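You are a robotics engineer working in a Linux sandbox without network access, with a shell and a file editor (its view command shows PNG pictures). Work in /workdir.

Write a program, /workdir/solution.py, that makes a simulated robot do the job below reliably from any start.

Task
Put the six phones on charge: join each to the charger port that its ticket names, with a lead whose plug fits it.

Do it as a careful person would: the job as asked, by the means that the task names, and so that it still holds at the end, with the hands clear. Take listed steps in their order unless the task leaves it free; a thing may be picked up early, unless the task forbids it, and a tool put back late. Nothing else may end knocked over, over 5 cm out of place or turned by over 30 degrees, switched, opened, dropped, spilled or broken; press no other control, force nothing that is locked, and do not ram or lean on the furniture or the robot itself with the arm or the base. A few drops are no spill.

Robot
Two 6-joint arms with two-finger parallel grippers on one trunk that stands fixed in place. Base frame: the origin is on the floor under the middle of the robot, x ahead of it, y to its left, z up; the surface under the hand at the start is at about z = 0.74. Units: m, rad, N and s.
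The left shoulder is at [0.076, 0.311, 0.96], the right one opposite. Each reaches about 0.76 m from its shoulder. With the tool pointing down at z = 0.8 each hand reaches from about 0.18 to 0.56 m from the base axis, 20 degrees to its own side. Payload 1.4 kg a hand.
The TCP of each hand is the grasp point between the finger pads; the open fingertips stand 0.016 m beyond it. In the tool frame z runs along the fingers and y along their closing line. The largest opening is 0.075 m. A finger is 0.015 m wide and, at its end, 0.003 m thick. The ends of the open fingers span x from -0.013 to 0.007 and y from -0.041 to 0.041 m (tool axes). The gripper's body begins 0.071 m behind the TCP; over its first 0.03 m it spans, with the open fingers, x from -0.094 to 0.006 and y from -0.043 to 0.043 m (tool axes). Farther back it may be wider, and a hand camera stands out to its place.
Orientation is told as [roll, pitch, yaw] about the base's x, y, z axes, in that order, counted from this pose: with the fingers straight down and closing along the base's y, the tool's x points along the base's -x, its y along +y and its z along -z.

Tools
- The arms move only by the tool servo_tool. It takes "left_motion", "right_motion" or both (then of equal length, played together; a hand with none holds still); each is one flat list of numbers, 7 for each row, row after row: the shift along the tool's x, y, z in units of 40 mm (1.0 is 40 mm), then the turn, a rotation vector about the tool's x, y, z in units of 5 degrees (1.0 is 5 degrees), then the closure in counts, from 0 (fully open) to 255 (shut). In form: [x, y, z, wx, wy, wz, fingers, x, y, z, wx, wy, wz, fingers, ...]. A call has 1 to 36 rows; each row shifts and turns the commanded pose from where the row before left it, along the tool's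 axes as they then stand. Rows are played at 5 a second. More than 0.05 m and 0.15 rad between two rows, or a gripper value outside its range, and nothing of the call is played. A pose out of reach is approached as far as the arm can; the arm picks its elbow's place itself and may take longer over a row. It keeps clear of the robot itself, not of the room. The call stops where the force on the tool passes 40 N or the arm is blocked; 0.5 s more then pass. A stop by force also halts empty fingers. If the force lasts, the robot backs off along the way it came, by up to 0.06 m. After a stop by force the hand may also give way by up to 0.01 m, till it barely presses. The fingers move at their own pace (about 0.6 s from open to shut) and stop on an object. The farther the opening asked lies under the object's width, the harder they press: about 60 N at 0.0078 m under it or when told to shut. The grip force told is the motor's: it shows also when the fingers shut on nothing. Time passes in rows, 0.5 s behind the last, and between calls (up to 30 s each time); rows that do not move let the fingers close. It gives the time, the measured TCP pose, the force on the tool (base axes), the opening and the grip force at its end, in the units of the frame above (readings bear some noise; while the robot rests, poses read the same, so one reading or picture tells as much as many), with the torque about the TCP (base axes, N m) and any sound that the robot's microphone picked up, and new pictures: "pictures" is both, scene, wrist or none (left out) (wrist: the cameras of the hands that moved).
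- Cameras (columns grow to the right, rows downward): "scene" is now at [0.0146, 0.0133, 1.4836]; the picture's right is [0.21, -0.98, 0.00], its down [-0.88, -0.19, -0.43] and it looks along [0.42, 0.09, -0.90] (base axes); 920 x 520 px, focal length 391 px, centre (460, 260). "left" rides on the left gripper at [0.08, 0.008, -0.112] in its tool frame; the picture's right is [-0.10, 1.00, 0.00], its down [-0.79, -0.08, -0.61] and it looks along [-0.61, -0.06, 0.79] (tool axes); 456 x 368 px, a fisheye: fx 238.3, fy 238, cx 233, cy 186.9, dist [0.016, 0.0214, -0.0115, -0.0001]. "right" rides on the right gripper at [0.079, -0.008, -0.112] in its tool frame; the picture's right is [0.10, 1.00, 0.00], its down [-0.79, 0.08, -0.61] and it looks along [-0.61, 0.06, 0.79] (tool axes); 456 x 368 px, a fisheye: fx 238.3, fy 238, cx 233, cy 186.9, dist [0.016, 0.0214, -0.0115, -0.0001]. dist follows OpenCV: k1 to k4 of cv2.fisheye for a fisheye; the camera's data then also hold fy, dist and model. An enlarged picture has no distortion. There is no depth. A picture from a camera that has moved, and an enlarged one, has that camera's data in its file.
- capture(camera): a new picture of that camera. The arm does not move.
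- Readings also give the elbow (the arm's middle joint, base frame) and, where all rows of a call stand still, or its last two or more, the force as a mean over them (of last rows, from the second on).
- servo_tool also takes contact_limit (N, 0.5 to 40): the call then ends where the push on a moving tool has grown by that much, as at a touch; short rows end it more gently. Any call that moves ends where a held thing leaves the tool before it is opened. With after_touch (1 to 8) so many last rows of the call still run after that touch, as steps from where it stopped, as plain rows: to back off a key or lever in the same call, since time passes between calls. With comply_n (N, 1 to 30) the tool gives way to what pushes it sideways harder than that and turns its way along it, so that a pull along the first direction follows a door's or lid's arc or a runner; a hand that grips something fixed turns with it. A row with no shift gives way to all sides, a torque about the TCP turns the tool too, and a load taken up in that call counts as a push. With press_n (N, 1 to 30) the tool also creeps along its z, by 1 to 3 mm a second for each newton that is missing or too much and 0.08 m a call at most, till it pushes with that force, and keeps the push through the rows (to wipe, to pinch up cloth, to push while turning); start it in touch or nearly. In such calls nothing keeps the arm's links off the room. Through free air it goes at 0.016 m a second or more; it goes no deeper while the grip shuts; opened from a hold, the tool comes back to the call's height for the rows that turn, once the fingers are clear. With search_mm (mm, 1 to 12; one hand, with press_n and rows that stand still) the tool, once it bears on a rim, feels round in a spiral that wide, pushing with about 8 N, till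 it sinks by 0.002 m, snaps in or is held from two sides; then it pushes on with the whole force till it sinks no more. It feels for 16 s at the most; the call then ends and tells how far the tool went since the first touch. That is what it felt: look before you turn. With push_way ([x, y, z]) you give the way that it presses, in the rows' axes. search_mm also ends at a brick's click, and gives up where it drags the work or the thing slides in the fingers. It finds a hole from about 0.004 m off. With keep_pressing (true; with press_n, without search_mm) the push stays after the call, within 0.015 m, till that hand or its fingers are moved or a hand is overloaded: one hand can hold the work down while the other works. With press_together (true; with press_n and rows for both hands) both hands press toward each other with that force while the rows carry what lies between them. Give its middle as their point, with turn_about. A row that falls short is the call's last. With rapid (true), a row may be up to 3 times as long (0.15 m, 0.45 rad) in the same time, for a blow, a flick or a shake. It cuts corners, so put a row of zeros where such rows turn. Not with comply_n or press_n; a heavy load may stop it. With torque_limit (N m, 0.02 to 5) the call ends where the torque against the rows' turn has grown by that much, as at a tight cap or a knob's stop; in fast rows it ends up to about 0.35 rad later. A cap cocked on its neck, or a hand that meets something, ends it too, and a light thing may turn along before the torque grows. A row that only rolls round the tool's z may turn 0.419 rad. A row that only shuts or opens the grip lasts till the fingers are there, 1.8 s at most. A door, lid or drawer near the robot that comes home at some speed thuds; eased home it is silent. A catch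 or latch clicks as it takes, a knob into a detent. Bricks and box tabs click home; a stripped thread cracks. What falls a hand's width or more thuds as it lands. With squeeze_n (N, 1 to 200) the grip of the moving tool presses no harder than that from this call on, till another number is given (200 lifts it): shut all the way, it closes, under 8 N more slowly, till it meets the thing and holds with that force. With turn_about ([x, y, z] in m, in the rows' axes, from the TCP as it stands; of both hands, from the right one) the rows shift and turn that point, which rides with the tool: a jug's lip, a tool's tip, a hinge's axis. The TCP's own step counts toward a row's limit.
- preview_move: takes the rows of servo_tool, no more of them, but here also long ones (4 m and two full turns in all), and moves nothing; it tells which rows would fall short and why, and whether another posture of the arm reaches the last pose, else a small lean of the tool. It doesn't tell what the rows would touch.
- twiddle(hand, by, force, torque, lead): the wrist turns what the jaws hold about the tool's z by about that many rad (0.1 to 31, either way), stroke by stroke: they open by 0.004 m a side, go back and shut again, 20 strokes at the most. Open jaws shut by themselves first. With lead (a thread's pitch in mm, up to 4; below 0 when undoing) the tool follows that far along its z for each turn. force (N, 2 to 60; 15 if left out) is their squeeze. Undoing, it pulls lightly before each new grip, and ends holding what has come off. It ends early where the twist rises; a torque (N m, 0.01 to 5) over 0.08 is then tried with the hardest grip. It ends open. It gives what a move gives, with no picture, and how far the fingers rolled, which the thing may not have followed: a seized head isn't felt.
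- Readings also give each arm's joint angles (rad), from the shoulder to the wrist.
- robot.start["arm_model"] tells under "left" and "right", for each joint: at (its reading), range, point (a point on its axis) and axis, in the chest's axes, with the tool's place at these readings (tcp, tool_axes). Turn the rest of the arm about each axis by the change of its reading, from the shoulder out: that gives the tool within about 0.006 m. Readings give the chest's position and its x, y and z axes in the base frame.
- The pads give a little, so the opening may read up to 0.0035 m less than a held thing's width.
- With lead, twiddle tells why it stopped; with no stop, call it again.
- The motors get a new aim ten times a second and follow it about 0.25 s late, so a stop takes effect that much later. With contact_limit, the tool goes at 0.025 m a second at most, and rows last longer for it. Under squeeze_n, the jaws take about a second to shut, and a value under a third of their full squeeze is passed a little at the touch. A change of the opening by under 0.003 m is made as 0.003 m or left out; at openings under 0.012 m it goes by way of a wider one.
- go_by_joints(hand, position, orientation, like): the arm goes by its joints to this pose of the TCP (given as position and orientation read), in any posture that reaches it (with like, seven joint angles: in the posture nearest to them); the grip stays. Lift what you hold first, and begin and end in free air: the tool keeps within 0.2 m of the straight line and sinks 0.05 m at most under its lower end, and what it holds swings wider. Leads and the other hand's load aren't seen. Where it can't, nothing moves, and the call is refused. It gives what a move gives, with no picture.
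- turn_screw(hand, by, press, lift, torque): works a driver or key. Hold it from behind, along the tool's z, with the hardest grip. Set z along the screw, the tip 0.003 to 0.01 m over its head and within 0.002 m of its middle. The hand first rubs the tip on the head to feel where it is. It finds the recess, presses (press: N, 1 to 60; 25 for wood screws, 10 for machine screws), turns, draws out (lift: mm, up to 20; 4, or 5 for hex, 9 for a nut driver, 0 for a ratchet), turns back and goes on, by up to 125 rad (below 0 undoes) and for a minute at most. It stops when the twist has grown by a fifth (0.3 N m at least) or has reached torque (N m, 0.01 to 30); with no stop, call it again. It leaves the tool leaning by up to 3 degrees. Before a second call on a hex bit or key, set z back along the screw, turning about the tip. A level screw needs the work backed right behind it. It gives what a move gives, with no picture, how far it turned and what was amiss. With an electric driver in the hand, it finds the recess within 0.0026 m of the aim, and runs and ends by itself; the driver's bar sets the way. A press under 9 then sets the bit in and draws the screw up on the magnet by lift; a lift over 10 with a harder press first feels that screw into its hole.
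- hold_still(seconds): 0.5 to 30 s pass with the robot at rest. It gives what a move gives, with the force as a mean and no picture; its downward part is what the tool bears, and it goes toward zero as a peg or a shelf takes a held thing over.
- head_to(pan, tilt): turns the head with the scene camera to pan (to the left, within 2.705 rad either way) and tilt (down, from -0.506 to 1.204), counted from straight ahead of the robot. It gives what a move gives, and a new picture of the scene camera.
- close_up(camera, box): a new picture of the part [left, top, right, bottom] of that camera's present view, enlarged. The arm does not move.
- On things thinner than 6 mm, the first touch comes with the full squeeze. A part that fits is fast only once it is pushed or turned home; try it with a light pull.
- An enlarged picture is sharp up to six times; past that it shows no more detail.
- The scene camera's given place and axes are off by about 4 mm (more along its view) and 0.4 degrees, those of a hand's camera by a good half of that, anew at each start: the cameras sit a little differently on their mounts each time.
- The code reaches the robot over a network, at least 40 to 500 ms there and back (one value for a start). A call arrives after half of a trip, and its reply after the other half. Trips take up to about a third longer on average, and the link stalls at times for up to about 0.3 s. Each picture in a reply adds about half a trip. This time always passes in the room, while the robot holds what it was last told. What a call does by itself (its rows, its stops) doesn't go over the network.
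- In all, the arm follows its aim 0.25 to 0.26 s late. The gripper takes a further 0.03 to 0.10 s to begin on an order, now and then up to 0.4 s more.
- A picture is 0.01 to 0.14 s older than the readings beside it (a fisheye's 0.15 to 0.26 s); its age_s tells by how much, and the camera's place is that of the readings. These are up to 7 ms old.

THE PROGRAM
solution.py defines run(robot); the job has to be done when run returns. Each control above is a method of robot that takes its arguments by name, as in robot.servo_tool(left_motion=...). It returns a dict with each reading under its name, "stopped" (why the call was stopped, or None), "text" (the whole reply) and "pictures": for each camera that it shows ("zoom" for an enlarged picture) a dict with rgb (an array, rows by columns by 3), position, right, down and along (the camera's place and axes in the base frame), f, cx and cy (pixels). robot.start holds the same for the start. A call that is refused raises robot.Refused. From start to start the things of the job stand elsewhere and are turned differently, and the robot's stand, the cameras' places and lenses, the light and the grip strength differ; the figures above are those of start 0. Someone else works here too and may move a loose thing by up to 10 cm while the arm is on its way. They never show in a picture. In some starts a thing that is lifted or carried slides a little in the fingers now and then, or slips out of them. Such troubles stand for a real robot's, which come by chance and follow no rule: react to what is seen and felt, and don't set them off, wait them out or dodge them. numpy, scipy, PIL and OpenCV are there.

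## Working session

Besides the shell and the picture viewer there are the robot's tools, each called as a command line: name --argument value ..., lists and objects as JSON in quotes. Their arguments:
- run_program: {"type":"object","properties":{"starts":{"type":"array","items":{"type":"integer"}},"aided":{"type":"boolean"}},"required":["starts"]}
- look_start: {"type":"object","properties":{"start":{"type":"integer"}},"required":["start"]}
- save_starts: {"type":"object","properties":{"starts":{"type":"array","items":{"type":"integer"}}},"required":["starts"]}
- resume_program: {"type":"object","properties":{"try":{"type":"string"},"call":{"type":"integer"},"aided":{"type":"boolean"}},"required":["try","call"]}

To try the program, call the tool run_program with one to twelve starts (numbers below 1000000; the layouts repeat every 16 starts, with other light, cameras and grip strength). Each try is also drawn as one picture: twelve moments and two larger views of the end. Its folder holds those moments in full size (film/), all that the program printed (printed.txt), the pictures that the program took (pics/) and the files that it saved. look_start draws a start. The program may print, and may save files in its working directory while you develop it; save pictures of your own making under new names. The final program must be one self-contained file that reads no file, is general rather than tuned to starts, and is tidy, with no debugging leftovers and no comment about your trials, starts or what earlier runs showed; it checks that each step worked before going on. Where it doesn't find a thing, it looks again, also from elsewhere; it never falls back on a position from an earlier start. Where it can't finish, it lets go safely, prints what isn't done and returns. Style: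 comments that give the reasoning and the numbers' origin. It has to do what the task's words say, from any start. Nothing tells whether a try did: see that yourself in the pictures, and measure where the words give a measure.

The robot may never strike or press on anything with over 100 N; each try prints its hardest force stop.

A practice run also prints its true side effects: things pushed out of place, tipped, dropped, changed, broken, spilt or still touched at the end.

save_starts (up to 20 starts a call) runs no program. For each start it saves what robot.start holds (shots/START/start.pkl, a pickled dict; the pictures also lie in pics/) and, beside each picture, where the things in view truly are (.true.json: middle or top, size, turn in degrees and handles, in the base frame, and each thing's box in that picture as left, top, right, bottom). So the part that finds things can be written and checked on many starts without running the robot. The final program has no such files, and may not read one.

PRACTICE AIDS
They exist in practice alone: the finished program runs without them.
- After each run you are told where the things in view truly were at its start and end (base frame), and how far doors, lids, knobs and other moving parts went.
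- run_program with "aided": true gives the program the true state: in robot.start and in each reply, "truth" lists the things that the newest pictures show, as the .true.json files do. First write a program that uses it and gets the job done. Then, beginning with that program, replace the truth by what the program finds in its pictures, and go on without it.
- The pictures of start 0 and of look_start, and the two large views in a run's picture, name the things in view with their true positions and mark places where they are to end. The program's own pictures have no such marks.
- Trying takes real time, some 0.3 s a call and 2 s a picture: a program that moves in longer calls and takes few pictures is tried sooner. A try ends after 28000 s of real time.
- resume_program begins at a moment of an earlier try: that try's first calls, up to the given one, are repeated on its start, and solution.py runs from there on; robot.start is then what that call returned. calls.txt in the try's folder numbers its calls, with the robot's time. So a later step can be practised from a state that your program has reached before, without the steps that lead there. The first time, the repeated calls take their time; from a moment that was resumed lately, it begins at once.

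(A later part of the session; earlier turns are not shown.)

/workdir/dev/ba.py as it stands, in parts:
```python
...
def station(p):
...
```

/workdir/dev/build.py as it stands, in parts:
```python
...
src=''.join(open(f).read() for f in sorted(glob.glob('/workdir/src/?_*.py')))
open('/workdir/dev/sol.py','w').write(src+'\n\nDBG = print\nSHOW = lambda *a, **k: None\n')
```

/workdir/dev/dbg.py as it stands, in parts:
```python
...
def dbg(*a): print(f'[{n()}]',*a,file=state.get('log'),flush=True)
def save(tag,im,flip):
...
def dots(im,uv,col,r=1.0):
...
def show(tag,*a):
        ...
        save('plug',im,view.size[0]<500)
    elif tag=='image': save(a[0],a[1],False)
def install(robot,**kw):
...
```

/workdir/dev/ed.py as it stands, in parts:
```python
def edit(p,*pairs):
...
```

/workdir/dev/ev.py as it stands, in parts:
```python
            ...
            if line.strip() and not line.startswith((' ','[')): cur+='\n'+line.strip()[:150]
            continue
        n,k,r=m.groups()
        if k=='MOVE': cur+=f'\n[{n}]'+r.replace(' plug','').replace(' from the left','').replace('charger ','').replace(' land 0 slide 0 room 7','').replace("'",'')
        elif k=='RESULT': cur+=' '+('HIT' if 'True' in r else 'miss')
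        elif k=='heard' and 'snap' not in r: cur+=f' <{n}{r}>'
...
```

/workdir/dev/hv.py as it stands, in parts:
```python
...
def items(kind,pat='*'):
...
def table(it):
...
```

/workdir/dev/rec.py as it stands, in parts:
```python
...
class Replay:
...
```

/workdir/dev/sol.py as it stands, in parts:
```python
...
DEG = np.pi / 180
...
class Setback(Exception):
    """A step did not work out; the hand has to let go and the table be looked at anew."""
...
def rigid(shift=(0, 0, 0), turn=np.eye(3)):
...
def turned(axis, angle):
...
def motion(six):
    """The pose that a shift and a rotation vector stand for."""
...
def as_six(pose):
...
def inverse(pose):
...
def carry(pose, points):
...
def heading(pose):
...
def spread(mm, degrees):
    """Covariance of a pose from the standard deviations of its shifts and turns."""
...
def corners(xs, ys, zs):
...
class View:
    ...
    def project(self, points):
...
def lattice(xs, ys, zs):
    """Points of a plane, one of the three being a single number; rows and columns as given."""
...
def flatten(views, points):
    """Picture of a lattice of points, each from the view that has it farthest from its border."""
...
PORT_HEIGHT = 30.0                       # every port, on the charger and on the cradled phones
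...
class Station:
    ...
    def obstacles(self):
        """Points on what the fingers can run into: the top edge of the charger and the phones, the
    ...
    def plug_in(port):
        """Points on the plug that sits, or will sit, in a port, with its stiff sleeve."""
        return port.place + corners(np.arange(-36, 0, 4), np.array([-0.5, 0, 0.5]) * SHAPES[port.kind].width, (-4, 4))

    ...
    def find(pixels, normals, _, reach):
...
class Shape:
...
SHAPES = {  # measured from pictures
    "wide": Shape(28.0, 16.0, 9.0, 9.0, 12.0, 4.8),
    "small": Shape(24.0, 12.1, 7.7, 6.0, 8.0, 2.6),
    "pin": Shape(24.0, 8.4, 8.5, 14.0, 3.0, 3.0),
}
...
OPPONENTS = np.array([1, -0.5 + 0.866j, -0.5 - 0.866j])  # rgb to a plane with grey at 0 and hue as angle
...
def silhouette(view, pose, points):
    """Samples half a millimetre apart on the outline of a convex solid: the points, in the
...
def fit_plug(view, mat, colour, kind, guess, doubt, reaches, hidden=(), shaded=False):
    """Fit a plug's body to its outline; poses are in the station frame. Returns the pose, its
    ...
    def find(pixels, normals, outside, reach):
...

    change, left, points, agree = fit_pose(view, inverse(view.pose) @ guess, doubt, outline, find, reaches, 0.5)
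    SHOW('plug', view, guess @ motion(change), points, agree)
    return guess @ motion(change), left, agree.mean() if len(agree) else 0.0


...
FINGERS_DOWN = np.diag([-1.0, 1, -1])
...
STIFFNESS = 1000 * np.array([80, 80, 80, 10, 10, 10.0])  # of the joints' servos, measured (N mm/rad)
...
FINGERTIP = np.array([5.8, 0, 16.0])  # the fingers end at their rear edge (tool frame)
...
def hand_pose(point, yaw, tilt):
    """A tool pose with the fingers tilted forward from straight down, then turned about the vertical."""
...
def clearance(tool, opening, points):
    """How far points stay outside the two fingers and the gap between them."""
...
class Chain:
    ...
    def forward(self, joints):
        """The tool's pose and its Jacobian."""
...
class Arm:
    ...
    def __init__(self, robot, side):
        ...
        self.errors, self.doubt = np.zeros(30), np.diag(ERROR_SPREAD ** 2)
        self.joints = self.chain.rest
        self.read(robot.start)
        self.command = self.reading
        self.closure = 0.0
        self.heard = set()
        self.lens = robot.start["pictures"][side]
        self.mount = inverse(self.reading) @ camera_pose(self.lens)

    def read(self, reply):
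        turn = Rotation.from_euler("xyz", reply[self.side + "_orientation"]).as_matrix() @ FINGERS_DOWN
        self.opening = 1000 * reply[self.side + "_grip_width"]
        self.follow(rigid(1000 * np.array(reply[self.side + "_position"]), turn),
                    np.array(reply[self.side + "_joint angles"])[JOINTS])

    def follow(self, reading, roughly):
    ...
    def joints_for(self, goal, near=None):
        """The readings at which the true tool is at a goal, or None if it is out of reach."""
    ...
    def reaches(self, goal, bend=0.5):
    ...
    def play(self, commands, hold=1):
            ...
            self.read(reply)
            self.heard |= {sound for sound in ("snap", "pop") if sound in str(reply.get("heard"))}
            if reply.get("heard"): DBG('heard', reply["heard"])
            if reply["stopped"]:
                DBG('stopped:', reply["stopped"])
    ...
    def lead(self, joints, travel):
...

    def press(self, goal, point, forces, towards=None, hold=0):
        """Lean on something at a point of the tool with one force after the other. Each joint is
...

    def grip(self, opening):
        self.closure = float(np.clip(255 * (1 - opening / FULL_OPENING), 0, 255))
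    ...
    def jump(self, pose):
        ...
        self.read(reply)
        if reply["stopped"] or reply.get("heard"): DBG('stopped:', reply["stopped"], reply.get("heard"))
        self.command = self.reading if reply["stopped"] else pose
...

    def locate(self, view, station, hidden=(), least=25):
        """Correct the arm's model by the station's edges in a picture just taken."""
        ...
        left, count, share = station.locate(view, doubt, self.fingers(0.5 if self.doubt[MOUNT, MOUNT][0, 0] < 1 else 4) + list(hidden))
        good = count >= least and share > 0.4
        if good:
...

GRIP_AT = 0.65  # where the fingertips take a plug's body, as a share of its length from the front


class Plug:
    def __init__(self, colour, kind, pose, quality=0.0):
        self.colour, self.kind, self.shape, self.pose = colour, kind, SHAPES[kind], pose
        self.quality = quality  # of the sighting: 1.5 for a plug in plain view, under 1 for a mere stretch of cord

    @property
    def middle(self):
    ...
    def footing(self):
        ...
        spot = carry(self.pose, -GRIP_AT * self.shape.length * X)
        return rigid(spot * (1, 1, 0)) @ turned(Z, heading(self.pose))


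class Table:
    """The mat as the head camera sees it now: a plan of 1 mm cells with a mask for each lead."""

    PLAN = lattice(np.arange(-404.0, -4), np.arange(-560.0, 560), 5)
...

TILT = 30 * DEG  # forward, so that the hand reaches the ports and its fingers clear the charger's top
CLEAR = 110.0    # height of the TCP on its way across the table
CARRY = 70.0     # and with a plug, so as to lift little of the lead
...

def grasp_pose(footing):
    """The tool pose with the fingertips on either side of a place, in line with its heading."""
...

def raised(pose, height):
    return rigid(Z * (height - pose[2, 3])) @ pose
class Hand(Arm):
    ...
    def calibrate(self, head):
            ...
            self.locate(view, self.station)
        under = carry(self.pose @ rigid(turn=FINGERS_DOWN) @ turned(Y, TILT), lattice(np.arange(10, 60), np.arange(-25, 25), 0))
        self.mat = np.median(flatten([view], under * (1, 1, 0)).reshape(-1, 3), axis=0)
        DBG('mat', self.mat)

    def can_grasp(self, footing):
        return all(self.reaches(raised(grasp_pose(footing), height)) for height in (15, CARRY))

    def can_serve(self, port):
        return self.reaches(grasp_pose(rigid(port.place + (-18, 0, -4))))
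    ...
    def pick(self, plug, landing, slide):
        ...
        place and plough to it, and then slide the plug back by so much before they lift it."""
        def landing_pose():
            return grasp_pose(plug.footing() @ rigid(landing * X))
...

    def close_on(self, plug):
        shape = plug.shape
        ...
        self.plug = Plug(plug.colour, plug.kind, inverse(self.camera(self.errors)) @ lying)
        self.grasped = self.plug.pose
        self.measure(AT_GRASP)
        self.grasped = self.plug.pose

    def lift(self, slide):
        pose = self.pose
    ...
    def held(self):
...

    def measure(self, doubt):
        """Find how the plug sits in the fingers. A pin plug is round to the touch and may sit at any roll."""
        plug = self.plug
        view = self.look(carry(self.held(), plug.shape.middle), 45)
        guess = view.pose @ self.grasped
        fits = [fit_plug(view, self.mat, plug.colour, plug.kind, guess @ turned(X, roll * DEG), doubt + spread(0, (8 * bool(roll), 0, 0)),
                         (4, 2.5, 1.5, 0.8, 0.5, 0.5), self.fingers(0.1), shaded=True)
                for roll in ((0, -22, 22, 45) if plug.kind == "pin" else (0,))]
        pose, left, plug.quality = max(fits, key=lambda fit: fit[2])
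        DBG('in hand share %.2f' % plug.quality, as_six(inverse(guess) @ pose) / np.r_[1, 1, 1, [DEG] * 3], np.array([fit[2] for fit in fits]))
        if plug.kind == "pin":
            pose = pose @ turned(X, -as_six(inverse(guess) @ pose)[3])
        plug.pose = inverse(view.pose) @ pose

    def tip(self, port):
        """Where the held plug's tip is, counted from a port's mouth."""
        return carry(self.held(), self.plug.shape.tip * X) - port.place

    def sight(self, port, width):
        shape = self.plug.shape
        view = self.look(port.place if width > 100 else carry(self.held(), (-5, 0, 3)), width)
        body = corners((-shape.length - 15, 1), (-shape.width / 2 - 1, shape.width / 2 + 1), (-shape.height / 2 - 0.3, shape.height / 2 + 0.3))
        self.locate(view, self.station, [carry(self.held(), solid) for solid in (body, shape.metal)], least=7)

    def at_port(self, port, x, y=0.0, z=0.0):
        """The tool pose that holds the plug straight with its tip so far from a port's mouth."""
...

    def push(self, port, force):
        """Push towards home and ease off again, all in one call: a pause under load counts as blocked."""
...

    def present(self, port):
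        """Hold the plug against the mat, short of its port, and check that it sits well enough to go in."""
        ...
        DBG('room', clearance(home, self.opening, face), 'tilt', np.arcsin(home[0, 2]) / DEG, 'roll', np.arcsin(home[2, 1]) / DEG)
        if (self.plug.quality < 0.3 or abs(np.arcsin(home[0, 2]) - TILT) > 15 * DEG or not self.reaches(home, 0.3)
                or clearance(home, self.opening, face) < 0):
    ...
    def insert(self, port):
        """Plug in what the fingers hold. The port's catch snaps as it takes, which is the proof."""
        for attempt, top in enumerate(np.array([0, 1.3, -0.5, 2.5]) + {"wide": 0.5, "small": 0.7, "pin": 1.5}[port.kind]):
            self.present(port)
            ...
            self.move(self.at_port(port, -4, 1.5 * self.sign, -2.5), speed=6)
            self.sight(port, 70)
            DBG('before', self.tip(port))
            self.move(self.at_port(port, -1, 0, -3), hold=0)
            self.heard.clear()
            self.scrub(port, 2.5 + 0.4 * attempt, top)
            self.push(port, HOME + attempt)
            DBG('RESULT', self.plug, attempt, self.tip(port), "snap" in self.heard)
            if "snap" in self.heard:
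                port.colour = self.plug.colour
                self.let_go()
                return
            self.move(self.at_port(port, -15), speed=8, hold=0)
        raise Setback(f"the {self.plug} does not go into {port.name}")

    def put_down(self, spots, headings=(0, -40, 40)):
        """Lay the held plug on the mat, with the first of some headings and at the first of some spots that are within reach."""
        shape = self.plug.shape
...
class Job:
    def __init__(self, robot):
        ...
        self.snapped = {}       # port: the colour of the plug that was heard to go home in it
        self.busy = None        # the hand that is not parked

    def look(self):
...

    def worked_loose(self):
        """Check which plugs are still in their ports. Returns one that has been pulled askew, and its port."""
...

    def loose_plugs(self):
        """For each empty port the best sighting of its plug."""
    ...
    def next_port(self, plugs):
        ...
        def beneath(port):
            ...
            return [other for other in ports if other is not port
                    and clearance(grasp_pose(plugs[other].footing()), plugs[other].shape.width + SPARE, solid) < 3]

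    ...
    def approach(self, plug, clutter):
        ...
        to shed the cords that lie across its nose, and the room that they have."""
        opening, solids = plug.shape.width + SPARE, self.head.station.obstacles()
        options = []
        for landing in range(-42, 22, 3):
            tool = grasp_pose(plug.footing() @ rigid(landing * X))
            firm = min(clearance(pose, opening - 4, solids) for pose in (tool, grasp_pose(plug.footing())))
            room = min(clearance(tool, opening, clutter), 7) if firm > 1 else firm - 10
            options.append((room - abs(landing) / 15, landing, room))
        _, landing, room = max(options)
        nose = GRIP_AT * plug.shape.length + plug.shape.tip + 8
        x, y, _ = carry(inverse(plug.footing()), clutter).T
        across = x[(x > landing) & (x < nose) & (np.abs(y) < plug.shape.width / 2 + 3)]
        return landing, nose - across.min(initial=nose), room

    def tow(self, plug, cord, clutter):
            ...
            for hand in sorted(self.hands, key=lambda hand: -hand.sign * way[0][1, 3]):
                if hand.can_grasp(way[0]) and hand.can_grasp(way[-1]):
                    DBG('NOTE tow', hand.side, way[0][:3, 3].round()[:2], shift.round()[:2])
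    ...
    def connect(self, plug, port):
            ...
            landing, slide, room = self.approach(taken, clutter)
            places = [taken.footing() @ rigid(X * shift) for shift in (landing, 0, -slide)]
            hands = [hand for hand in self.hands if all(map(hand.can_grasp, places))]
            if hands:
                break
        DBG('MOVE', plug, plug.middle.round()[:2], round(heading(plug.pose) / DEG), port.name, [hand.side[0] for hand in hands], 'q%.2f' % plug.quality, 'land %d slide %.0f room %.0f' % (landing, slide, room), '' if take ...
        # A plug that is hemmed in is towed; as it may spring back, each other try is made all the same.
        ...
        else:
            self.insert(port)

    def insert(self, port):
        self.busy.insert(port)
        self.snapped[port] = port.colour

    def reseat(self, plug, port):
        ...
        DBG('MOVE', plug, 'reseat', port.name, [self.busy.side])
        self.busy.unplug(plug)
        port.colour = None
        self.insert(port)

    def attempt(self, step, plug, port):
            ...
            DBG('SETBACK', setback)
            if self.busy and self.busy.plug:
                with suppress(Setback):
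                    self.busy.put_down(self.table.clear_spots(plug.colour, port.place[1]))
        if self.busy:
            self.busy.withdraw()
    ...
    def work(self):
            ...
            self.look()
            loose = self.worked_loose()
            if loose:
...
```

View /workdir/v/a.png

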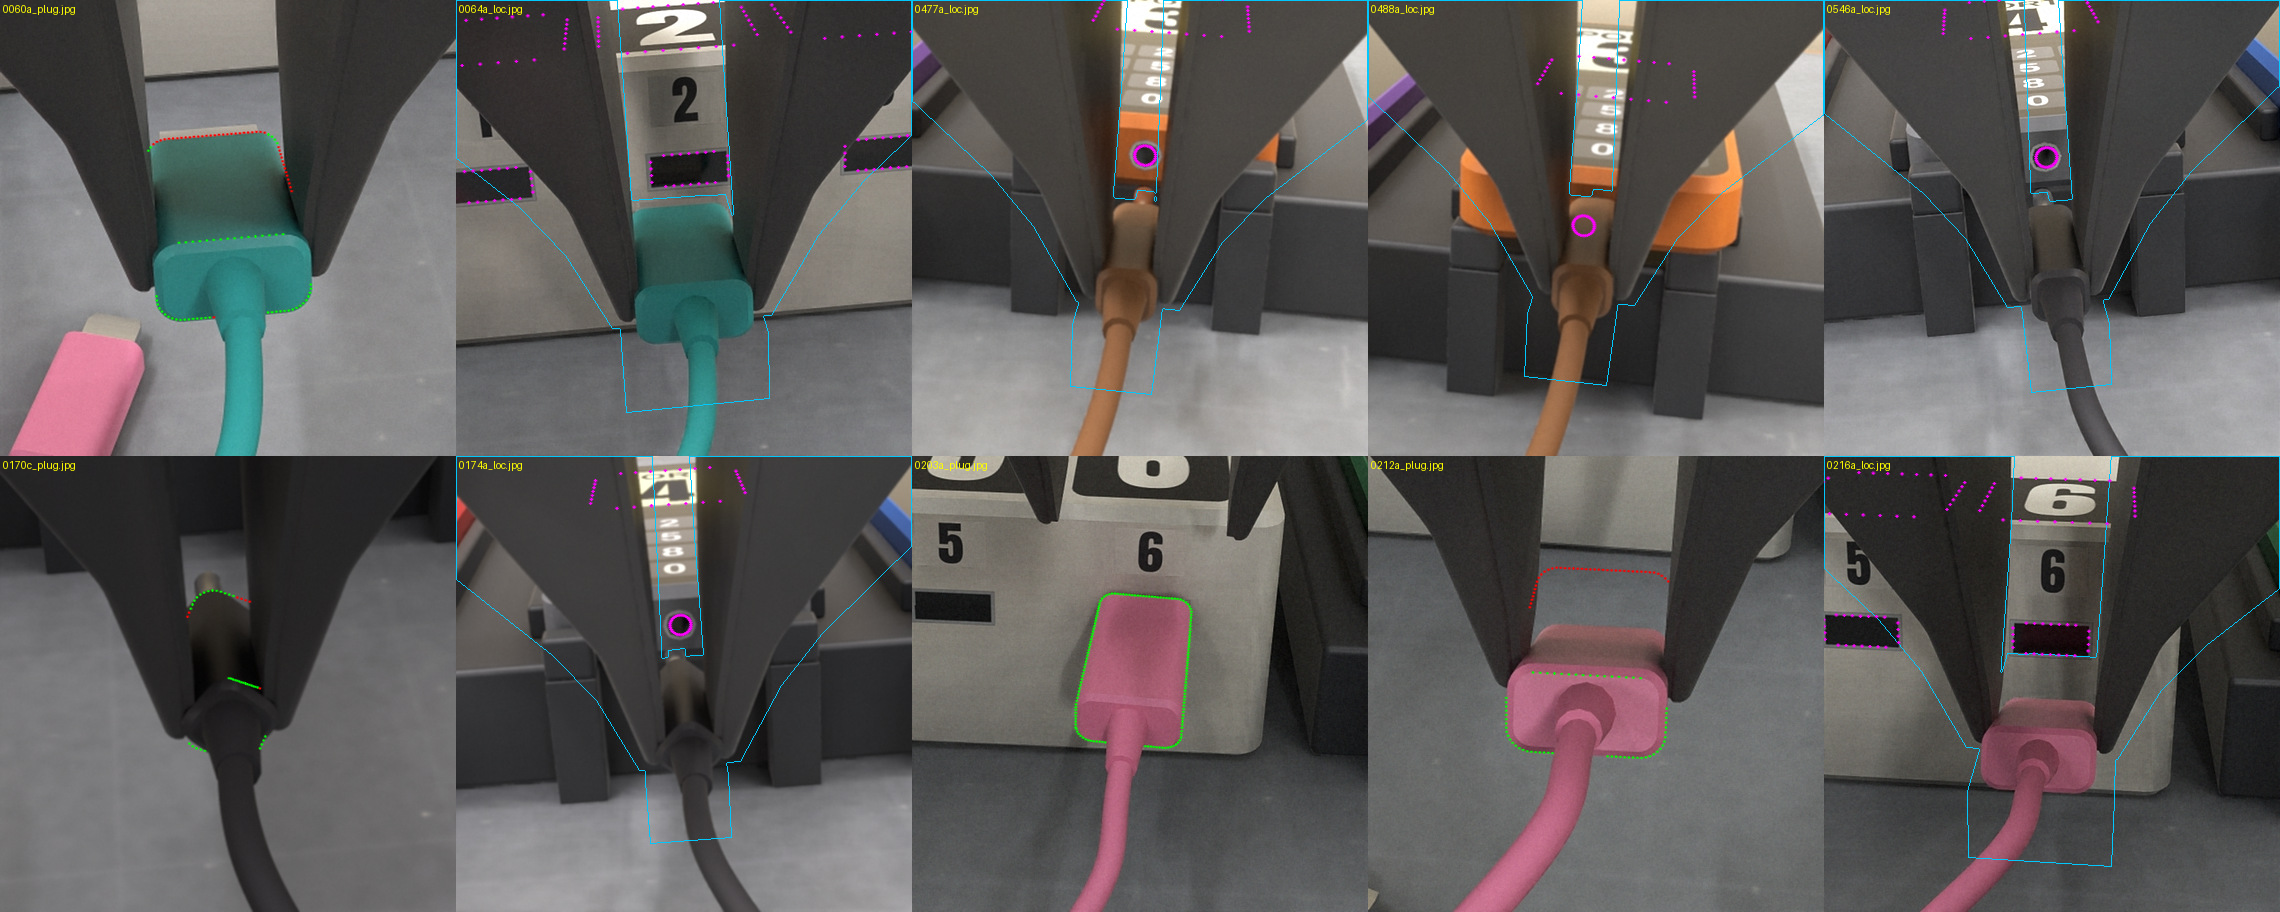

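```bash
cd /workdir && cat > /tmp/e2.py <<'E'
import sys; sys.path.insert(0,'/workdir/dev')
from ed import edit
edit('b_station.py',
("""        return port.place + corners(np.arange(-36, 0, 4), np.array([-0.5, 0, 0.5]) * SHAPES[port.kind].width, (-4, 4))""",
"""        shape = SHAPES[port.kind]
        body = corners(np.arange(-shape.length, 0, 4), np.array([-0.5, 0, 0.5]) * shape.width, (-4, 4))
        return port.place + np.vstack([body, corners(-shape.length - np.array([4, 8]), (-2.5, 2.5), (-2.5, 2.5))])"""))
edit('e_arm.py',
("self.heard = set()","self.heard = Counter()"),
("""            self.heard |= {sound for sound in ("snap", "pop") if sound in str(reply.get("heard"))}
            if reply.get("heard"): DBG('heard', reply["heard"])
""",""),
("""        self.opening = 1000 * reply[self.side + "_grip_width"]
""","""        self.opening = 1000 * reply[self.side + "_grip_width"]
        self.heard.update(sound for sound in ("snap", "pop") if sound in str(reply.get("heard")))
        if reply.get("heard"): DBG('heard', reply["heard"])
"""),
("""        self.joints = self.chain.rest
        self.read(robot.start)
        self.command = self.reading
        self.closure = 0.0
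        self.heard = Counter()
""","""        self.joints = self.chain.rest
        self.heard = Counter()
        self.read(robot.start)
        self.command = self.reading
        self.closure = 0.0
"""),
("""        if reply["stopped"] or reply.get("heard"): DBG('stopped:', reply["stopped"], reply.get("heard"))""",
 """        if reply["stopped"]: DBG('stopped:', reply["stopped"])"""),
(("    def press(self","    def grip(self"),
'''    def press(self, goals, point, forces, towards=None, hold=0):
        """Lean on something at a point of the tool with one force after the other, at one goal or at one
        for each. Each joint is commanded past the goal by what its soft servo needs for its share of the
        force, and by its lag on the way from the present pose to the goal, or on to another pose."""
        commands = []
        for goal, force in zip(np.broadcast_to(goals, (len(forces), 4, 4)), forces):
            joints, aim = (self.joints_for(pose, self.joints) for pose in (goal, goal if towards is None else towards))
            if joints is None or aim is None:
                raise Setback("out of reach")
            pose, jacobian = self.chain.forward(joints)
            load = force @ self.foot[:3, :3]
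            torques = np.r_[load, np.cross(pose[:3, :3] @ point, load)] @ jacobian
            commands.append(self.chain.forward(self.lead(joints, aim - self.joints) + torques / STIFFNESS)[0])
        return self.play(commands, hold)

'''),
("def locate(self, view, station, hidden=(), least=25):","def locate(self, view, station, hidden=(), least=25):"),
("good = count >= least and share > 0.4","good = count >= least and share > 0.55"))
edit('f_table.py',
("""GRIP_AT = 0.65  # where the fingertips take a plug's body, as a share of its length from the front

""",'''GRIP_AT = 0.65   # where the fingertips take a plug's body, as a share of its length from the front
TILT = 30 * DEG  # forward, so that the hand reaches the ports and its fingers clear the charger's top


def grasp_pose(footing):
    """The tool pose with the fingertips on either side of a place, in line with its heading."""
    return footing @ hand_pose((0, 0, 0), 0, TILT) @ rigid(-FINGERTIP)

'''),
("""under 1 for a mere stretch of cord
""","""under 1 for a mere stretch of cord
        self.hold = np.eye(4)   # how the grasp is to differ from the usual one
"""),
("""        return rigid(spot * (1, 1, 0)) @ turned(Z, heading(self.pose))
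""",'''        return rigid(spot * (1, 1, 0)) @ turned(Z, heading(self.pose))

    def grasp(self, ahead=0):
        """The tool pose that takes it, or one that lies so much farther ahead."""
        return grasp_pose(self.footing() @ rigid(ahead * X) @ self.hold)
'''))
edit('g_hand.py',
("""TILT = 30 * DEG  # forward, so that the hand reaches the ports and its fingers clear the charger's top
""",""),
(("def grasp_pose(","def raised("),
'''def swung(pose, point, turn):
    """A pose turned about a point."""
    return rigid(point) @ turn @ rigid(-point) @ pose


'''),
(("        under = carry(","        DBG('mat'"),
"""        # The mat is what is grey under the hand; leads cover a good part of it.
        under = carry(self.pose @ rigid(turn=FINGERS_DOWN) @ turned(Y, TILT), lattice(np.arange(80), np.arange(-60, 60), 0))
        colours = flatten([view], under * (1, 1, 0)).reshape(-1, 3)
        colours = colours[colours.any(1)]
        tint = np.abs(colours @ OPPONENTS) / colours.mean(1)
        self.mat = np.median(colours[tint <= max(0.2, np.percentile(tint, 20))], axis=0)
"""),
(("    def can_grasp(","    def can_serve("),
'''    def can_grasp(self, tool):
        return all(self.reaches(raised(tool, height)) for height in (15, CARRY))

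'''),
(("        def landing_pose():","    def close_on("),
'''        self.hover(plug.grasp(landing), plug.shape.width + SPARE, 52)
        self.find(plug, 3)
        self.move(raised(plug.grasp(landing), 30))
        self.find(plug, 1.5)
        self.move(raised(plug.grasp(landing), 30))
        if landing:
            self.move(rigid(PLOUGH * Z) @ plug.grasp(landing), rigid(PLOUGH * Z) @ plug.grasp(), speed=8)
            self.find(plug, 3)
        self.land(plug.grasp())
        self.close_on(plug)
        self.measure(AT_GRASP)
        self.grasped = self.plug.pose
        self.lift(slide)

    def reseat(self, plug, port):
        """Take a plug that may have come loose in its port, and push it home again. It is not
        pulled out first, as that would drag the phone along. Returns whether it snapped in."""
        plug.pose = rigid(port.place + X * min(plug.pose[0, 3], 0))
        goal = rigid(Z * (PORT_HEIGHT - plug.shape.height / 2)) @ plug.grasp()
        self.hover(goal, plug.shape.width + 9, CARRY)  # the neighbours leave no more room
        self.move(rigid(12 * Z) @ goal)
        self.locate(self.look(port.place, 230), self.station)
        self.move(rigid(12 * Z) @ goal, goal, speed=5)
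        self.close_on(plug)
        snapped = self.drive_home(port, (0, 3))
        self.let_go()
        return snapped

'''),
("""        self.grasped = self.plug.pose
        self.measure(AT_GRASP)
        self.grasped = self.plug.pose

    def lift""","""        self.grasped = self.plug.pose

    def lift"""),
(("    def measure(self","    def tip(self"),
'''    def measure(self, doubt):
        """Find how the plug sits in the fingers. If it isn't as it was grasped, a knock has tipped it or the
        cord's twist has rolled it. A pin plug is round to the touch and may sit at any roll, which doesn't matter."""
        plug, shape = self.plug, self.plug.shape
        view = self.look(carry(self.held(), shape.middle), 45)
        guess = view.pose @ self.grasped

        def fit(roll, pitch):
            start = guess @ swung(turned(X, roll * DEG), -GRIP_AT * shape.length * X, turned(Y, pitch * DEG))
            pose, _, share = fit_plug(view, self.mat, plug.colour, plug.kind, start, doubt + spread(0, (8 * bool(roll), 0, 0)),
                                      (4, 2.5, 1.5, 0.8, 0.5, 0.5), self.fingers(0.1), shaded=True)
            return share - 0.1 * bool(pitch or roll and plug.kind != "pin"), pose

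        rolls = (0, -22, 22, 45) if plug.kind == "pin" else (0, -12, 12, -24, 24)
        fits = [fit(roll, 0) for roll in rolls[:4 if plug.kind == "pin" else 1]]
        if max(share for share, _ in fits) < 0.75:
            fits += [fit(roll, pitch) for roll, pitch in product(rolls, (0, -10, 10, 20))]
        plug.quality, pose = max(fits, key=lambda pair: pair[0])
        DBG('in hand share %.2f' % plug.quality, as_six(inverse(guess) @ pose) / np.r_[1, 1, 1, [DEG] * 3], 'first %.2f' % fits[0][0])
        SHOW('held', view, pose, plug)
        if plug.kind == "pin":
            pose = pose @ turned(X, -as_six(inverse(guess) @ pose)[3])
        plug.pose = inverse(view.pose) @ pose

'''),
("        self.locate(view, self.station, [carry(self.held(), solid)","        return self.locate(view, self.station, [carry(self.held(), solid)"),
(("    def push(self","    def present(self"),
'''    def push(self, port, depth, force, rock=0):
        """Push along a port, or pull, and ease off again, all in one call: a pause under load counts as blocked.
        Meanwhile the plug may be rocked about the mouth by some degrees, which frees a tip that is wedged."""
        phases = np.pad(np.arange(16 if rock else 1) * np.pi / 4, (7, 3))
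        shares = np.r_[np.linspace(1 / 6, 1, 7), np.ones(len(phases) - 10), 0.7, 0.35, 0.05]
        goals = [swung(self.at_port(port, depth), port.place, motion(rock * DEG * np.array([0, 0, 0, 0, -np.sin(phase), np.sin(phase / 2) / 2])))
                 for phase in phases]
        self.lean(goals, np.outer(force * shares, X))
        DBG('pushed', force, rock, self.tip(port))

    def drive_home(self, port, rocks):
        """Push till the port's catch snaps, which is the proof that the plug is fast, or it shows that the tip is not in the mouth."""
        self.heard["snap"] = 0
        for count, rock in enumerate(rocks):
            self.push(port, self.plug.shape.tip - 2, HOME + count, rock)
            if self.heard["snap"] or self.tip(port)[0] < 3.5:
                break
        DBG('RESULT', self.plug, 'rock', rock, self.tip(port), bool(self.heard["snap"]))
        return bool(self.heard["snap"])

    def back_out(self, port):
        """Draw the tip straight out: rising with it still in would lift a phone out of its cradle."""
        for pull in (3, 6, 10, 15):
            if self.tip(port)[0] > 3.5:
                self.push(port, -2, -pull, 3)
        self.move(self.at_port(port, -15, 0, -1), speed=8)

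'''),
("abs(np.arcsin(home[0, 2]) - TILT) > 15 * DEG","not 15 * DEG < np.arcsin(home[0, 2]) < 48 * DEG"),
(('        """Plug in what the fingers hold.',"        for attempt, top"),'        """Plug in what the fingers hold."""\n'),
("            self.sight(port, 70)\n","            seen = self.sight(port, 70)\n"),
(("            self.heard.clear()","        raise Setback(f\"the {self.plug} does not go"),
"""            self.scrub(port, 2.5 + 0.4 * attempt, top)
            if self.drive_home(port, (0, 3, 5, 7)):
                port.colour = self.plug.colour
                self.let_go()
                return
            self.back_out(port)
            if not seen and port in self.station.phones:  # a phone that rides on its cradle's posts is shoved back in
                DBG('NOTE shove')
                self.move(self.at_port(port, -20, 8, 7), speed=8)
                self.lean(self.at_port(port, 0, 8, 7), np.outer((1, 2, 3, 4, 5, 5, 3, 0), X))
                self.move(self.at_port(port, -20, 8, 7), speed=8)
"""))
edit('h_job.py',
("""        self.busy = None        # the hand that is not parked
""","""        self.suspects = []      # ports whose plugs may have come loose
        self.busy = None        # the hand that is not parked
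"""),
(("    def worked_loose(self","    def loose_plugs(self"),
'''    def check_ports(self):
        """Note which plugs are still in their ports. A plug pops as its catch lets go, so that each
        pop which no empty port accounts for makes suspects of those that aren't seen to be straight and home."""
        pops = sum(hand.heard.pop("pop", 0) for hand in self.hands)
        doubts = {}
        for port, colour in self.snapped.items():
            plug = self.table.at_port(port, colour)
            DBG('at', port.name, plug, '%.2f x %.1f a %.1f' % (plug.quality, plug.pose[0, 3], heading(plug.pose) / DEG))
            # Another cord may cover a part of it, and a black plug hardly shows before a dark cradle.
            hangs = port.colour and (plug.quality > 0.3 or colour == "black") and self.table.hangs_from(port)
            if plug.quality > 0.6 or hangs:
                if not port.colour: DBG('NOTE back', port.name, plug)
                port.colour = colour
                doubts[port] = max(-plug.pose[0, 3], abs(heading(plug.pose)) / (5 * DEG)) if plug.quality > 0.6 else 0.6
                if plug.quality > 0.6 and plug.pose[0, 3] < -2:
                    self.suspects.append(port)
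            elif port.colour:
                DBG('NOTE lost', port.name, plug)
                port.colour, pops = None, pops - 1
        if pops > 0:
            self.suspects = sorted((port for port in doubts if doubts[port] > 0.5), key=doubts.get)
        self.suspects = [port for port in dict.fromkeys(self.suspects) if port.colour and self.tries[port] < TRIES]

'''),
("clearance(grasp_pose(plugs[other].footing()), plugs[other]","clearance(plugs[other].grasp(), plugs[other]"),
(("        opening, solids = plug.shape.width + SPARE","            room = min(clearance(tool"),
"""        opening, solids = plug.shape.width + SPARE, self.head.station.obstacles()
        # Close to the station they take it farther back, at a flatter angle, and more squarely to the face.
        for back, flatter, squarer in ((0, 0, 0), (2, 5, 0), (4, 10, 0), (5, 10, 12)):
            skew = np.clip(-heading(plug.pose), -squarer * DEG, squarer * DEG)
            plug.hold = rigid(-back * X) @ turned(Z, skew) @ turned(Y, -flatter * DEG)
            if clearance(plug.grasp(), opening - 4, solids) > 1:
                break
        options = []
        for landing in range(-42, 22, 3):
            tool = plug.grasp(landing)
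            firm = min(clearance(pose, opening - 4, solids) for pose in (tool, plug.grasp()))
"""),
("if hand.can_grasp(way[0]) and hand.can_grasp(way[-1]):","if all(hand.can_grasp(grasp_pose(place)) for place in way):"),
("""            places = [taken.footing() @ rigid(X * shift) for shift in (landing, 0, -slide)]
            hands = [hand for hand in self.hands if all(map(hand.can_grasp, places))]""",
"""            hands = [hand for hand in self.hands if all(hand.can_grasp(taken.grasp(ahead)) for ahead in (landing, 0, -slide))]"""),
("'' if taken is plug else 'REVERSED')","'' if taken is plug else 'REVERSED', 'HOLD%d' % -taken.hold[0, 3] if taken.hold[0, 3] else '')"),
("""            self.insert(port)

    def insert(self, port):
        self.busy.insert(port)
        self.snapped[port] = port.colour
""","""            self.busy.insert(port)
            self.snapped[port] = port.colour
"""),
("""        self.busy.unplug(plug)
        port.colour = None
        self.insert(port)
""","""        if self.busy.reseat(plug, port):
            self.suspects.clear()
"""),
("""            if self.busy and self.busy.plug:
                with suppress(Setback):
                    self.busy.put_down(self.table.clear_spots(plug.colour, port.place[1]))
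""","""            if self.busy and self.busy.plug and not port.colour:
                with suppress(Setback):
                    self.busy.put_down(self.table.clear_spots(plug.colour, port.place[1]))
"""),
(("            loose = self.worked_loose()","                continue"),
"""            self.check_ports()
            if self.suspects:
                port = self.suspects.pop()
                self.attempt(self.reseat, self.table.at_port(port, port.colour), port)
"""))
edit('d_plugs.py',("    SHOW('plug', view, guess @ motion(change), points, agree)","    if not shaded: SHOW('plug', view, guess @ motion(change), points, agree)"))
s=open('/workdir/dev/dbg.py').read()
s=s.replace("    elif tag=='image':","""    elif tag=='held':
        view,pose,plug=a; im=view.rgb.clip(0,255).astype(np.uint8)
        for solid in (plug.shape.body,plug.shape.metal): dots(im,view.project(carry(pose,silhouette(view,inverse(view.pose)@pose,solid)[0][::2])),(0,255,0),.7)
        dots(im,view.project(carry(pose,plug.shape.creases[:16:2,:3])),(255,255,0),.7); save('held',im,True)
    elif tag=='image':""")
open('/workdir/dev/dbg.py','w').write(s)
s=open('/workdir/dev/ev.py').read()
s=s.replace("cur+=' '+('HIT' if 'True' in r else 'miss')","cur+=' '+('HIT' if 'True' in r else 'miss')+re.search(r'rock (\\d)',r)[1].replace('0','')")
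open('/workdir/dev/ev.py','w').write(s)
E
python3 /tmp/e2.py && python3 dev/build.py && cat > dev/t22.py <<'E'
import sys,glob; sys.path.insert(0,'dev')
import sol,rec,dbg; from sol import *
for run in sys.argv[1:]:
    R=rec.Replay(run); log=[]; sol.DBG=lambda *a: log.append(a)
    try: sol.run(R)
    except SystemExit as e: print(run,e,[a[1].round() for a in log if a[0]=='mat'])
E
python3 dev/t22.py runs/028_start[568]
```

```text
runs/028_start5 diverged at 77: go_by_joints vs servo_tool [array([124., 122., 124.], dtype=float32), array([156., 155., 154.], dtype=float32)]
runs/028_start6 diverged at 123: servo_tool vs close_up [array([116., 115., 116.], dtype=float32), array([106., 106., 108.], dtype=float32)]
runs/028_start8 diverged at 74: go_by_joints vs servo_tool [array([ 88.,  94., 104.], dtype=float32), array([111., 117., 128.], dtype=float32)]
```

run_program --starts '[1,5,8,9,10,11]'

```text
start 1: the program ran to its end; ended at 976 s after 627 calls; force stops 0; side effects: none; picture: runs/029_start1/film.png
truly, at the start (base frame, m): white lead middle [0.309, 0.044, 0.742]; white wide plug middle [0.45, 0.021, 0.744], turned -108.0 degrees; white small plug middle [0.438, -0.019, 0.744], turned -108.0 degrees; black lead middle [0.308, 0.218, 0.742]; black wide plug middle [0.422, 0.305, 0.745], turned -64.0 degrees; black pin plug middle [0.446, 0.27, 0.744], turned -62.0 degrees; yellow lead middle [0.32, -0.236, 0.743]; yellow wide plug middle [0.461, -0.241, 0.744], turned -98.0 degrees; yellow small plug middle [0.458, -0.283, 0.744], turned -100.0 degrees; teal lead middle [0.297, 0.246, 0.743]; teal wide plug middle [0.438, 0.21, 0.745], turned -115.0 degrees; teal small plug middle [0.417, 0.169, 0.744], turned -111.0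 degrees; pink lead middle [0.365, 0.107, 0.743]; pink wide plug middle [0.494, 0.176, 0.744], turned -94.0 degrees; pink small plug middle [0.492, 0.134, 0.744], turned -94.0 degrees; brown lead middle [0.295, -0.193, 0.742]
truly, at the end (base frame, m): white lead middle [0.406, -0.019, 0.752]; white wide plug middle [0.531, 0.105, 0.772], turned -90.0 degrees; white small plug middle [0.532, -0.146, 0.772], turned -90.0 degrees; black lead middle [0.428, 0.133, 0.753]; black wide plug middle [0.53, 0.003, 0.772], turned -90.0 degrees; black pin plug middle [0.535, 0.272, 0.772], turned -90.0 degrees; yellow lead middle [0.399, -0.132, 0.752]; yellow wide plug middle [0.53, -0.031, 0.772], turned -90.0 degrees; yellow small plug middle [0.531, -0.234, 0.772], turned -90.0 degrees; teal lead middle [0.423, 0.209, 0.753]; teal wide plug middle [0.531, 0.071, 0.772], turned -90.0 degrees; teal small plug middle [0.532, 0.36, 0.772], turned -90.0 degrees; pink lead middle [0.446, 0.071, 0.752]; pink wide plug middle [0.53, -0.065, 0.772], turned -90.0 degrees; pink small plug middle [0.532, 0.186, 0.772], turned -90.0 degrees; brown lead middle [0.43, -0.144, 0.754]
T 731

start 5: the program ran to its end; ended at 732 s after 521 calls; force stops 1, the hardest at 40 N; side effects: none; picture: runs/029_start5/film.png
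truly, at the start (base frame, m): white lead middle [0.296, 0.008, 0.742]; white wide plug middle [0.438, 0.022, 0.744], turned -93.0 degrees; white small plug middle [0.437, -0.02, 0.744], turned -93.0 degrees; black lead middle [0.298, 0.276, 0.742]; black wide plug middle [0.415, 0.358, 0.744], turned -65.0 degrees; black pin plug middle [0.438, 0.322, 0.744], turned -63.0 degrees; yellow lead middle [0.318, -0.215, 0.743]; yellow wide plug middle [0.454, -0.248, 0.744], turned -109.0 degrees; yellow small plug middle [0.445, -0.29, 0.744], turned -114.0 degrees; teal lead middle [0.376, 0.253, 0.743]; teal wide plug middle [0.517, 0.234, 0.744], turned -103.0 degrees; teal small plug middle [0.509, 0.193, 0.744], turned -108.0 degrees; pink lead middle [0.333, 0.159, 0.742]; pink wide plug middle [0.474, 0.131, 0.744], turned -110.0 degrees; pink small plug middle [0.46, 0.091, 0.744], turned -110.0 degrees; brown lead middle [0.278, -0.153, 0.742]
truly, at the end (base frame, m): white lead middle [0.405, -0.021, 0.753]; white wide plug middle [0.531, 0.105, 0.772], turned -90.0 degrees; white small plug middle [0.531, -0.146, 0.772], turned -90.0 degrees; black lead middle [0.428, 0.137, 0.754]; black wide plug middle [0.53, 0.003, 0.772], turned -91.0 degrees; black pin plug middle [0.535, 0.272, 0.772], turned -90.0 degrees; yellow lead middle [0.399, -0.131, 0.752]; yellow wide plug middle [0.531, -0.031, 0.772], turned -90.0 degrees; yellow small plug middle [0.531, -0.234, 0.771], turned -90.0 degrees; teal lead middle [0.424, 0.208, 0.756]; teal wide plug middle [0.53, 0.071, 0.772], turned -90.0 degrees; teal small plug middle [0.531, 0.359, 0.772], turned -89.0 degrees; pink lead middle [0.442, 0.076, 0.756]; pink wide plug middle [0.53, -0.065, 0.772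], turned -90.0 degrees; pink small plug middle [0.531, 0.186, 0.772], turned -90.0 degrees; brown lead middle [0.429, -0.144, 0.755]
T 595

start 8: the program ran to its end; ended at 692 s after 508 calls; force stops 0; side effects: none; picture: runs/029_start8/film.png
truly, at the start (base frame, m): white lead middle [0.333, -0.013, 0.742]; white wide plug middle [0.473, 0.021, 0.744], turned -86.0 degrees; white small plug middle [0.476, -0.021, 0.744], turned -86.0 degrees; black lead middle [0.343, 0.351, 0.742]; black wide plug middle [0.483, 0.379, 0.744], turned -87.0 degrees; black pin plug middle [0.49, 0.337, 0.744], turned -87.0 degrees; yellow lead middle [0.378, -0.304, 0.742]; yellow wide plug middle [0.505, -0.237, 0.744], turned -71.0 degrees; yellow small plug middle [0.519, -0.277, 0.744], turned -71.0 degrees; teal lead middle [0.326, 0.212, 0.742]; teal wide plug middle [0.462, 0.256, 0.744], turned -81.0 degrees; teal small plug middle [0.47, 0.214, 0.744], turned -81.0 degrees; pink lead middle [0.332, 0.063, 0.742]; pink wide plug middle [0.463, 0.12, 0.744], turned -73.0 degrees; pink small plug middle [0.474, 0.079, 0.744], turned -71.0 degrees; brown lead middle [0.29, -0.102, 0.742]
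truly, at the end (base frame, m): white lead middle [0.409, -0.017, 0.752]; white wide plug middle [0.531, 0.105, 0.772], turned -90.0 degrees; white small plug middle [0.53, -0.144, 0.772], turned -98.0 degrees; black lead middle [0.418, 0.159, 0.763]; black wide plug middle [0.53, 0.003, 0.772], turned -91.0 degrees; black pin plug middle [0.535, 0.273, 0.772], turned -91.0 degrees; yellow lead middle [0.406, -0.149, 0.751]; yellow wide plug middle [0.53, -0.031, 0.772], turned -90.0 degrees; yellow small plug middle [0.531, -0.233, 0.772], turned -90.0 degrees; teal lead middle [0.432, 0.217, 0.754]; teal wide plug middle [0.531, 0.071, 0.772], turned -90.0 degrees; teal small plug middle [0.531, 0.36, 0.771], turned -90.0 degrees; pink lead middle [0.426, 0.026, 0.759]; pink wide plug middle [0.53, -0.065, 0.772], turned -90.0 degrees; pink small plug middle [0.532, 0.186, 0.772], turned -90.0 degrees; brown lead middle [0.43, -0.143, 0.753]
T 548

start 9: the program ran to its end; ended at 1255 s after 834 calls; force stops 0; side effects: none; picture: runs/029_start9/film.png
truly, at the start (base frame, m): white lead middle [0.313, -0.098, 0.743]; white wide plug middle [0.433, -0.012, 0.744], turned -61.0 degrees; white small plug middle [0.448, -0.06, 0.744], turned -63.0 degrees; black lead middle [0.365, 0.314, 0.742]; black wide plug middle [0.492, 0.289, 0.744], turned -89.0 degrees; black pin plug middle [0.498, 0.247, 0.744], turned -89.0 degrees; yellow lead middle [0.369, -0.37, 0.742]; yellow wide plug middle [0.486, -0.287, 0.744], turned -63.0 degrees; yellow small plug middle [0.505, -0.325, 0.744], turned -63.0 degrees; teal lead middle [0.301, 0.261, 0.742]; teal wide plug middle [0.443, 0.248, 0.744], turned -104.0 degrees; teal small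 plug middle [0.434, 0.207, 0.744], turned -104.0 degrees; pink lead middle [0.345, 0.031, 0.742]; pink wide plug middle [0.454, 0.122, 0.744], turned -59.0 degrees; pink small plug middle [0.478, 0.087, 0.744], turned -59.0 degrees; brown lead middle [0.339, -0.085, 0.743]
truly, at the end (base frame, m): white lead middle [0.44, -0.067, 0.754]; white wide plug middle [0.531, 0.105, 0.772], turned -90.0 degrees; white small plug middle [0.531, -0.146, 0.772], turned -90.0 degrees; black lead middle [0.446, 0.145, 0.756]; black wide plug middle [0.53, 0.003, 0.772], turned -91.0 degrees; black pin plug middle [0.535, 0.271, 0.772], turned -89.0 degrees; yellow lead middle [0.4, -0.134, 0.749]; yellow wide plug middle [0.53, -0.031, 0.772], turned -90.0 degrees; yellow small plug middle [0.531, -0.233, 0.772], turned -90.0 degrees; teal lead middle [0.43, 0.213, 0.753]; teal wide plug middle [0.53, 0.071, 0.772], turned -90.0 degrees; teal small plug middle [0.531, 0.36, 0.772], turned -90.0 degrees; pink lead middle [0.425, 0.07, 0.751]; pink wide plug middle [0.53, -0.064, 0.771], turned -93.0 degrees; pink small plug middle [0.531, 0.186, 0.772], turned -91.0 degrees; brown lead middle [0.426, -0.144, 0.753]
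T 1003

start 10: the program ran to its end; ended at 705 s after 504 calls; force stops 0; side effects: none; picture: runs/029_start10/film.png
truly, at the start (base frame, m): white lead middle [0.346, 0.031, 0.743]; white wide plug middle [0.493, 0.008, 0.744], turned -97.0 degrees; white small plug middle [0.471, -0.022, 0.744], turned -103.0 degrees; black lead middle [0.35, 0.378, 0.742]; black wide plug middle [0.482, 0.322, 0.744], turned -121.0 degrees; black pin plug middle [0.464, 0.284, 0.744], turned -121.0 degrees; yellow lead middle [0.373, -0.31, 0.742]; yellow wide plug middle [0.505, -0.253, 0.744], turned -75.0 degrees; yellow small plug middle [0.516, -0.294, 0.744], turned -75.0 degrees; teal lead middle [0.278, 0.238, 0.742]; teal wide plug middle [0.412, 0.188, 0.744], turned -119.0 degrees; teal small plug middle [0.392, 0.151, 0.744], turned -119.0 degrees; pink lead middle [0.354, 0.07, 0.743]; pink wide plug middle [0.495, 0.093, 0.744], turned -89.0 degrees; pink small plug middle [0.497, 0.052, 0.744], turned -92.0 degrees; brown lead middle [0.356, -0.227, 0.742]
truly, at the end (base frame, m): white lead middle [0.42, -0.027, 0.751]; white wide plug middle [0.531, 0.105, 0.772], turned -90.0 degrees; white small plug middle [0.532, -0.146, 0.772], turned -90.0 degrees; black lead middle [0.427, 0.136, 0.755]; black wide plug middle [0.531, 0.003, 0.772], turned -90.0 degrees; black pin plug middle [0.535, 0.272, 0.772], turned -90.0 degrees; yellow lead middle [0.415, -0.156, 0.752]; yellow wide plug middle [0.531, -0.031, 0.772], turned -90.0 degrees; yellow small plug middle [0.531, -0.234, 0.772], turned -90.0 degrees; teal lead middle [0.432, 0.216, 0.754]; teal wide plug middle [0.531, 0.071, 0.772], turned -90.0 degrees; teal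 small plug middle [0.531, 0.36, 0.772], turned -90.0 degrees; pink lead middle [0.447, 0.013, 0.758]; pink wide plug middle [0.53, -0.067, 0.772], turned -84.0 degrees; pink small plug middle [0.531, 0.186, 0.772], turned -90.0 degrees; brown lead middle [0.434, -0.128, 0.758]
T 548

start 11: the program ran to its end; ended at 953 s after 671 calls; force stops 0; side effects: none; picture: runs/029_start11/film.png
truly, at the start (base frame, m): white lead middle [0.324, -0.053, 0.742]; white wide plug middle [0.461, -0.001, 0.744], turned -79.0 degrees; white small plug middle [0.463, -0.041, 0.744], turned -81.0 degrees; black lead middle [0.351, 0.432, 0.742]; black wide plug middle [0.476, 0.364, 0.744], turned -127.0 degrees; black pin plug middle [0.455, 0.327, 0.744], turned -127.0 degrees; yellow lead middle [0.374, -0.27, 0.742]; yellow wide plug middle [0.505, -0.212, 0.744], turned -74.0 degrees; yellow small plug middle [0.517, -0.252, 0.744], turned -74.0 degrees; teal lead middle [0.298, 0.17, 0.742]; teal wide plug middle [0.433, 0.217, 0.744], turned -79.0 degrees; teal small plug middle [0.442, 0.176, 0.744], turned -79.0 degrees; pink lead middle [0.384, 0.128, 0.742]; pink wide plug middle [0.517, 0.176, 0.744], turned -116.0 degrees; pink small plug middle [0.499, 0.138, 0.744], turned -116.0 degrees; brown lead middle [0.308, -0.093, 0.744]
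truly, at the end (base frame, m): white lead middle [0.427, -0.025, 0.75]; white wide plug middle [0.531, 0.105, 0.772], turned -90.0 degrees; white small plug middle [0.531, -0.146, 0.772], turned -90.0 degrees; black lead middle [0.417, 0.142, 0.761]; black wide plug middle [0.53, 0.003, 0.772], turned -90.0 degrees; black pin plug middle [0.535, 0.272, 0.772], turned 90.0 degrees; yellow lead middle [0.405, -0.145, 0.748]; yellow wide plug middle [0.53, -0.031, 0.772], turned -89.0 degrees; yellow small plug middle [0.531, -0.234, 0.772], turned -90.0 degrees; teal lead middle [0.429, 0.198, 0.757]; teal wide plug middle [0.531, 0.071, 0.772], turned -90.0 degrees; teal small plug middle [0.531, 0.36, 0.772], turned -89.0 degrees; pink lead middle [0.437, 0.072, 0.756]; pink wide plug middle [0.53, -0.065, 0.772], turned -91.0 degrees; pink small plug middle [0.531, 0.186, 0.771], turned -90.0 degrees; brown lead middle [0.431, -0.135, 0.753]
T 737
```

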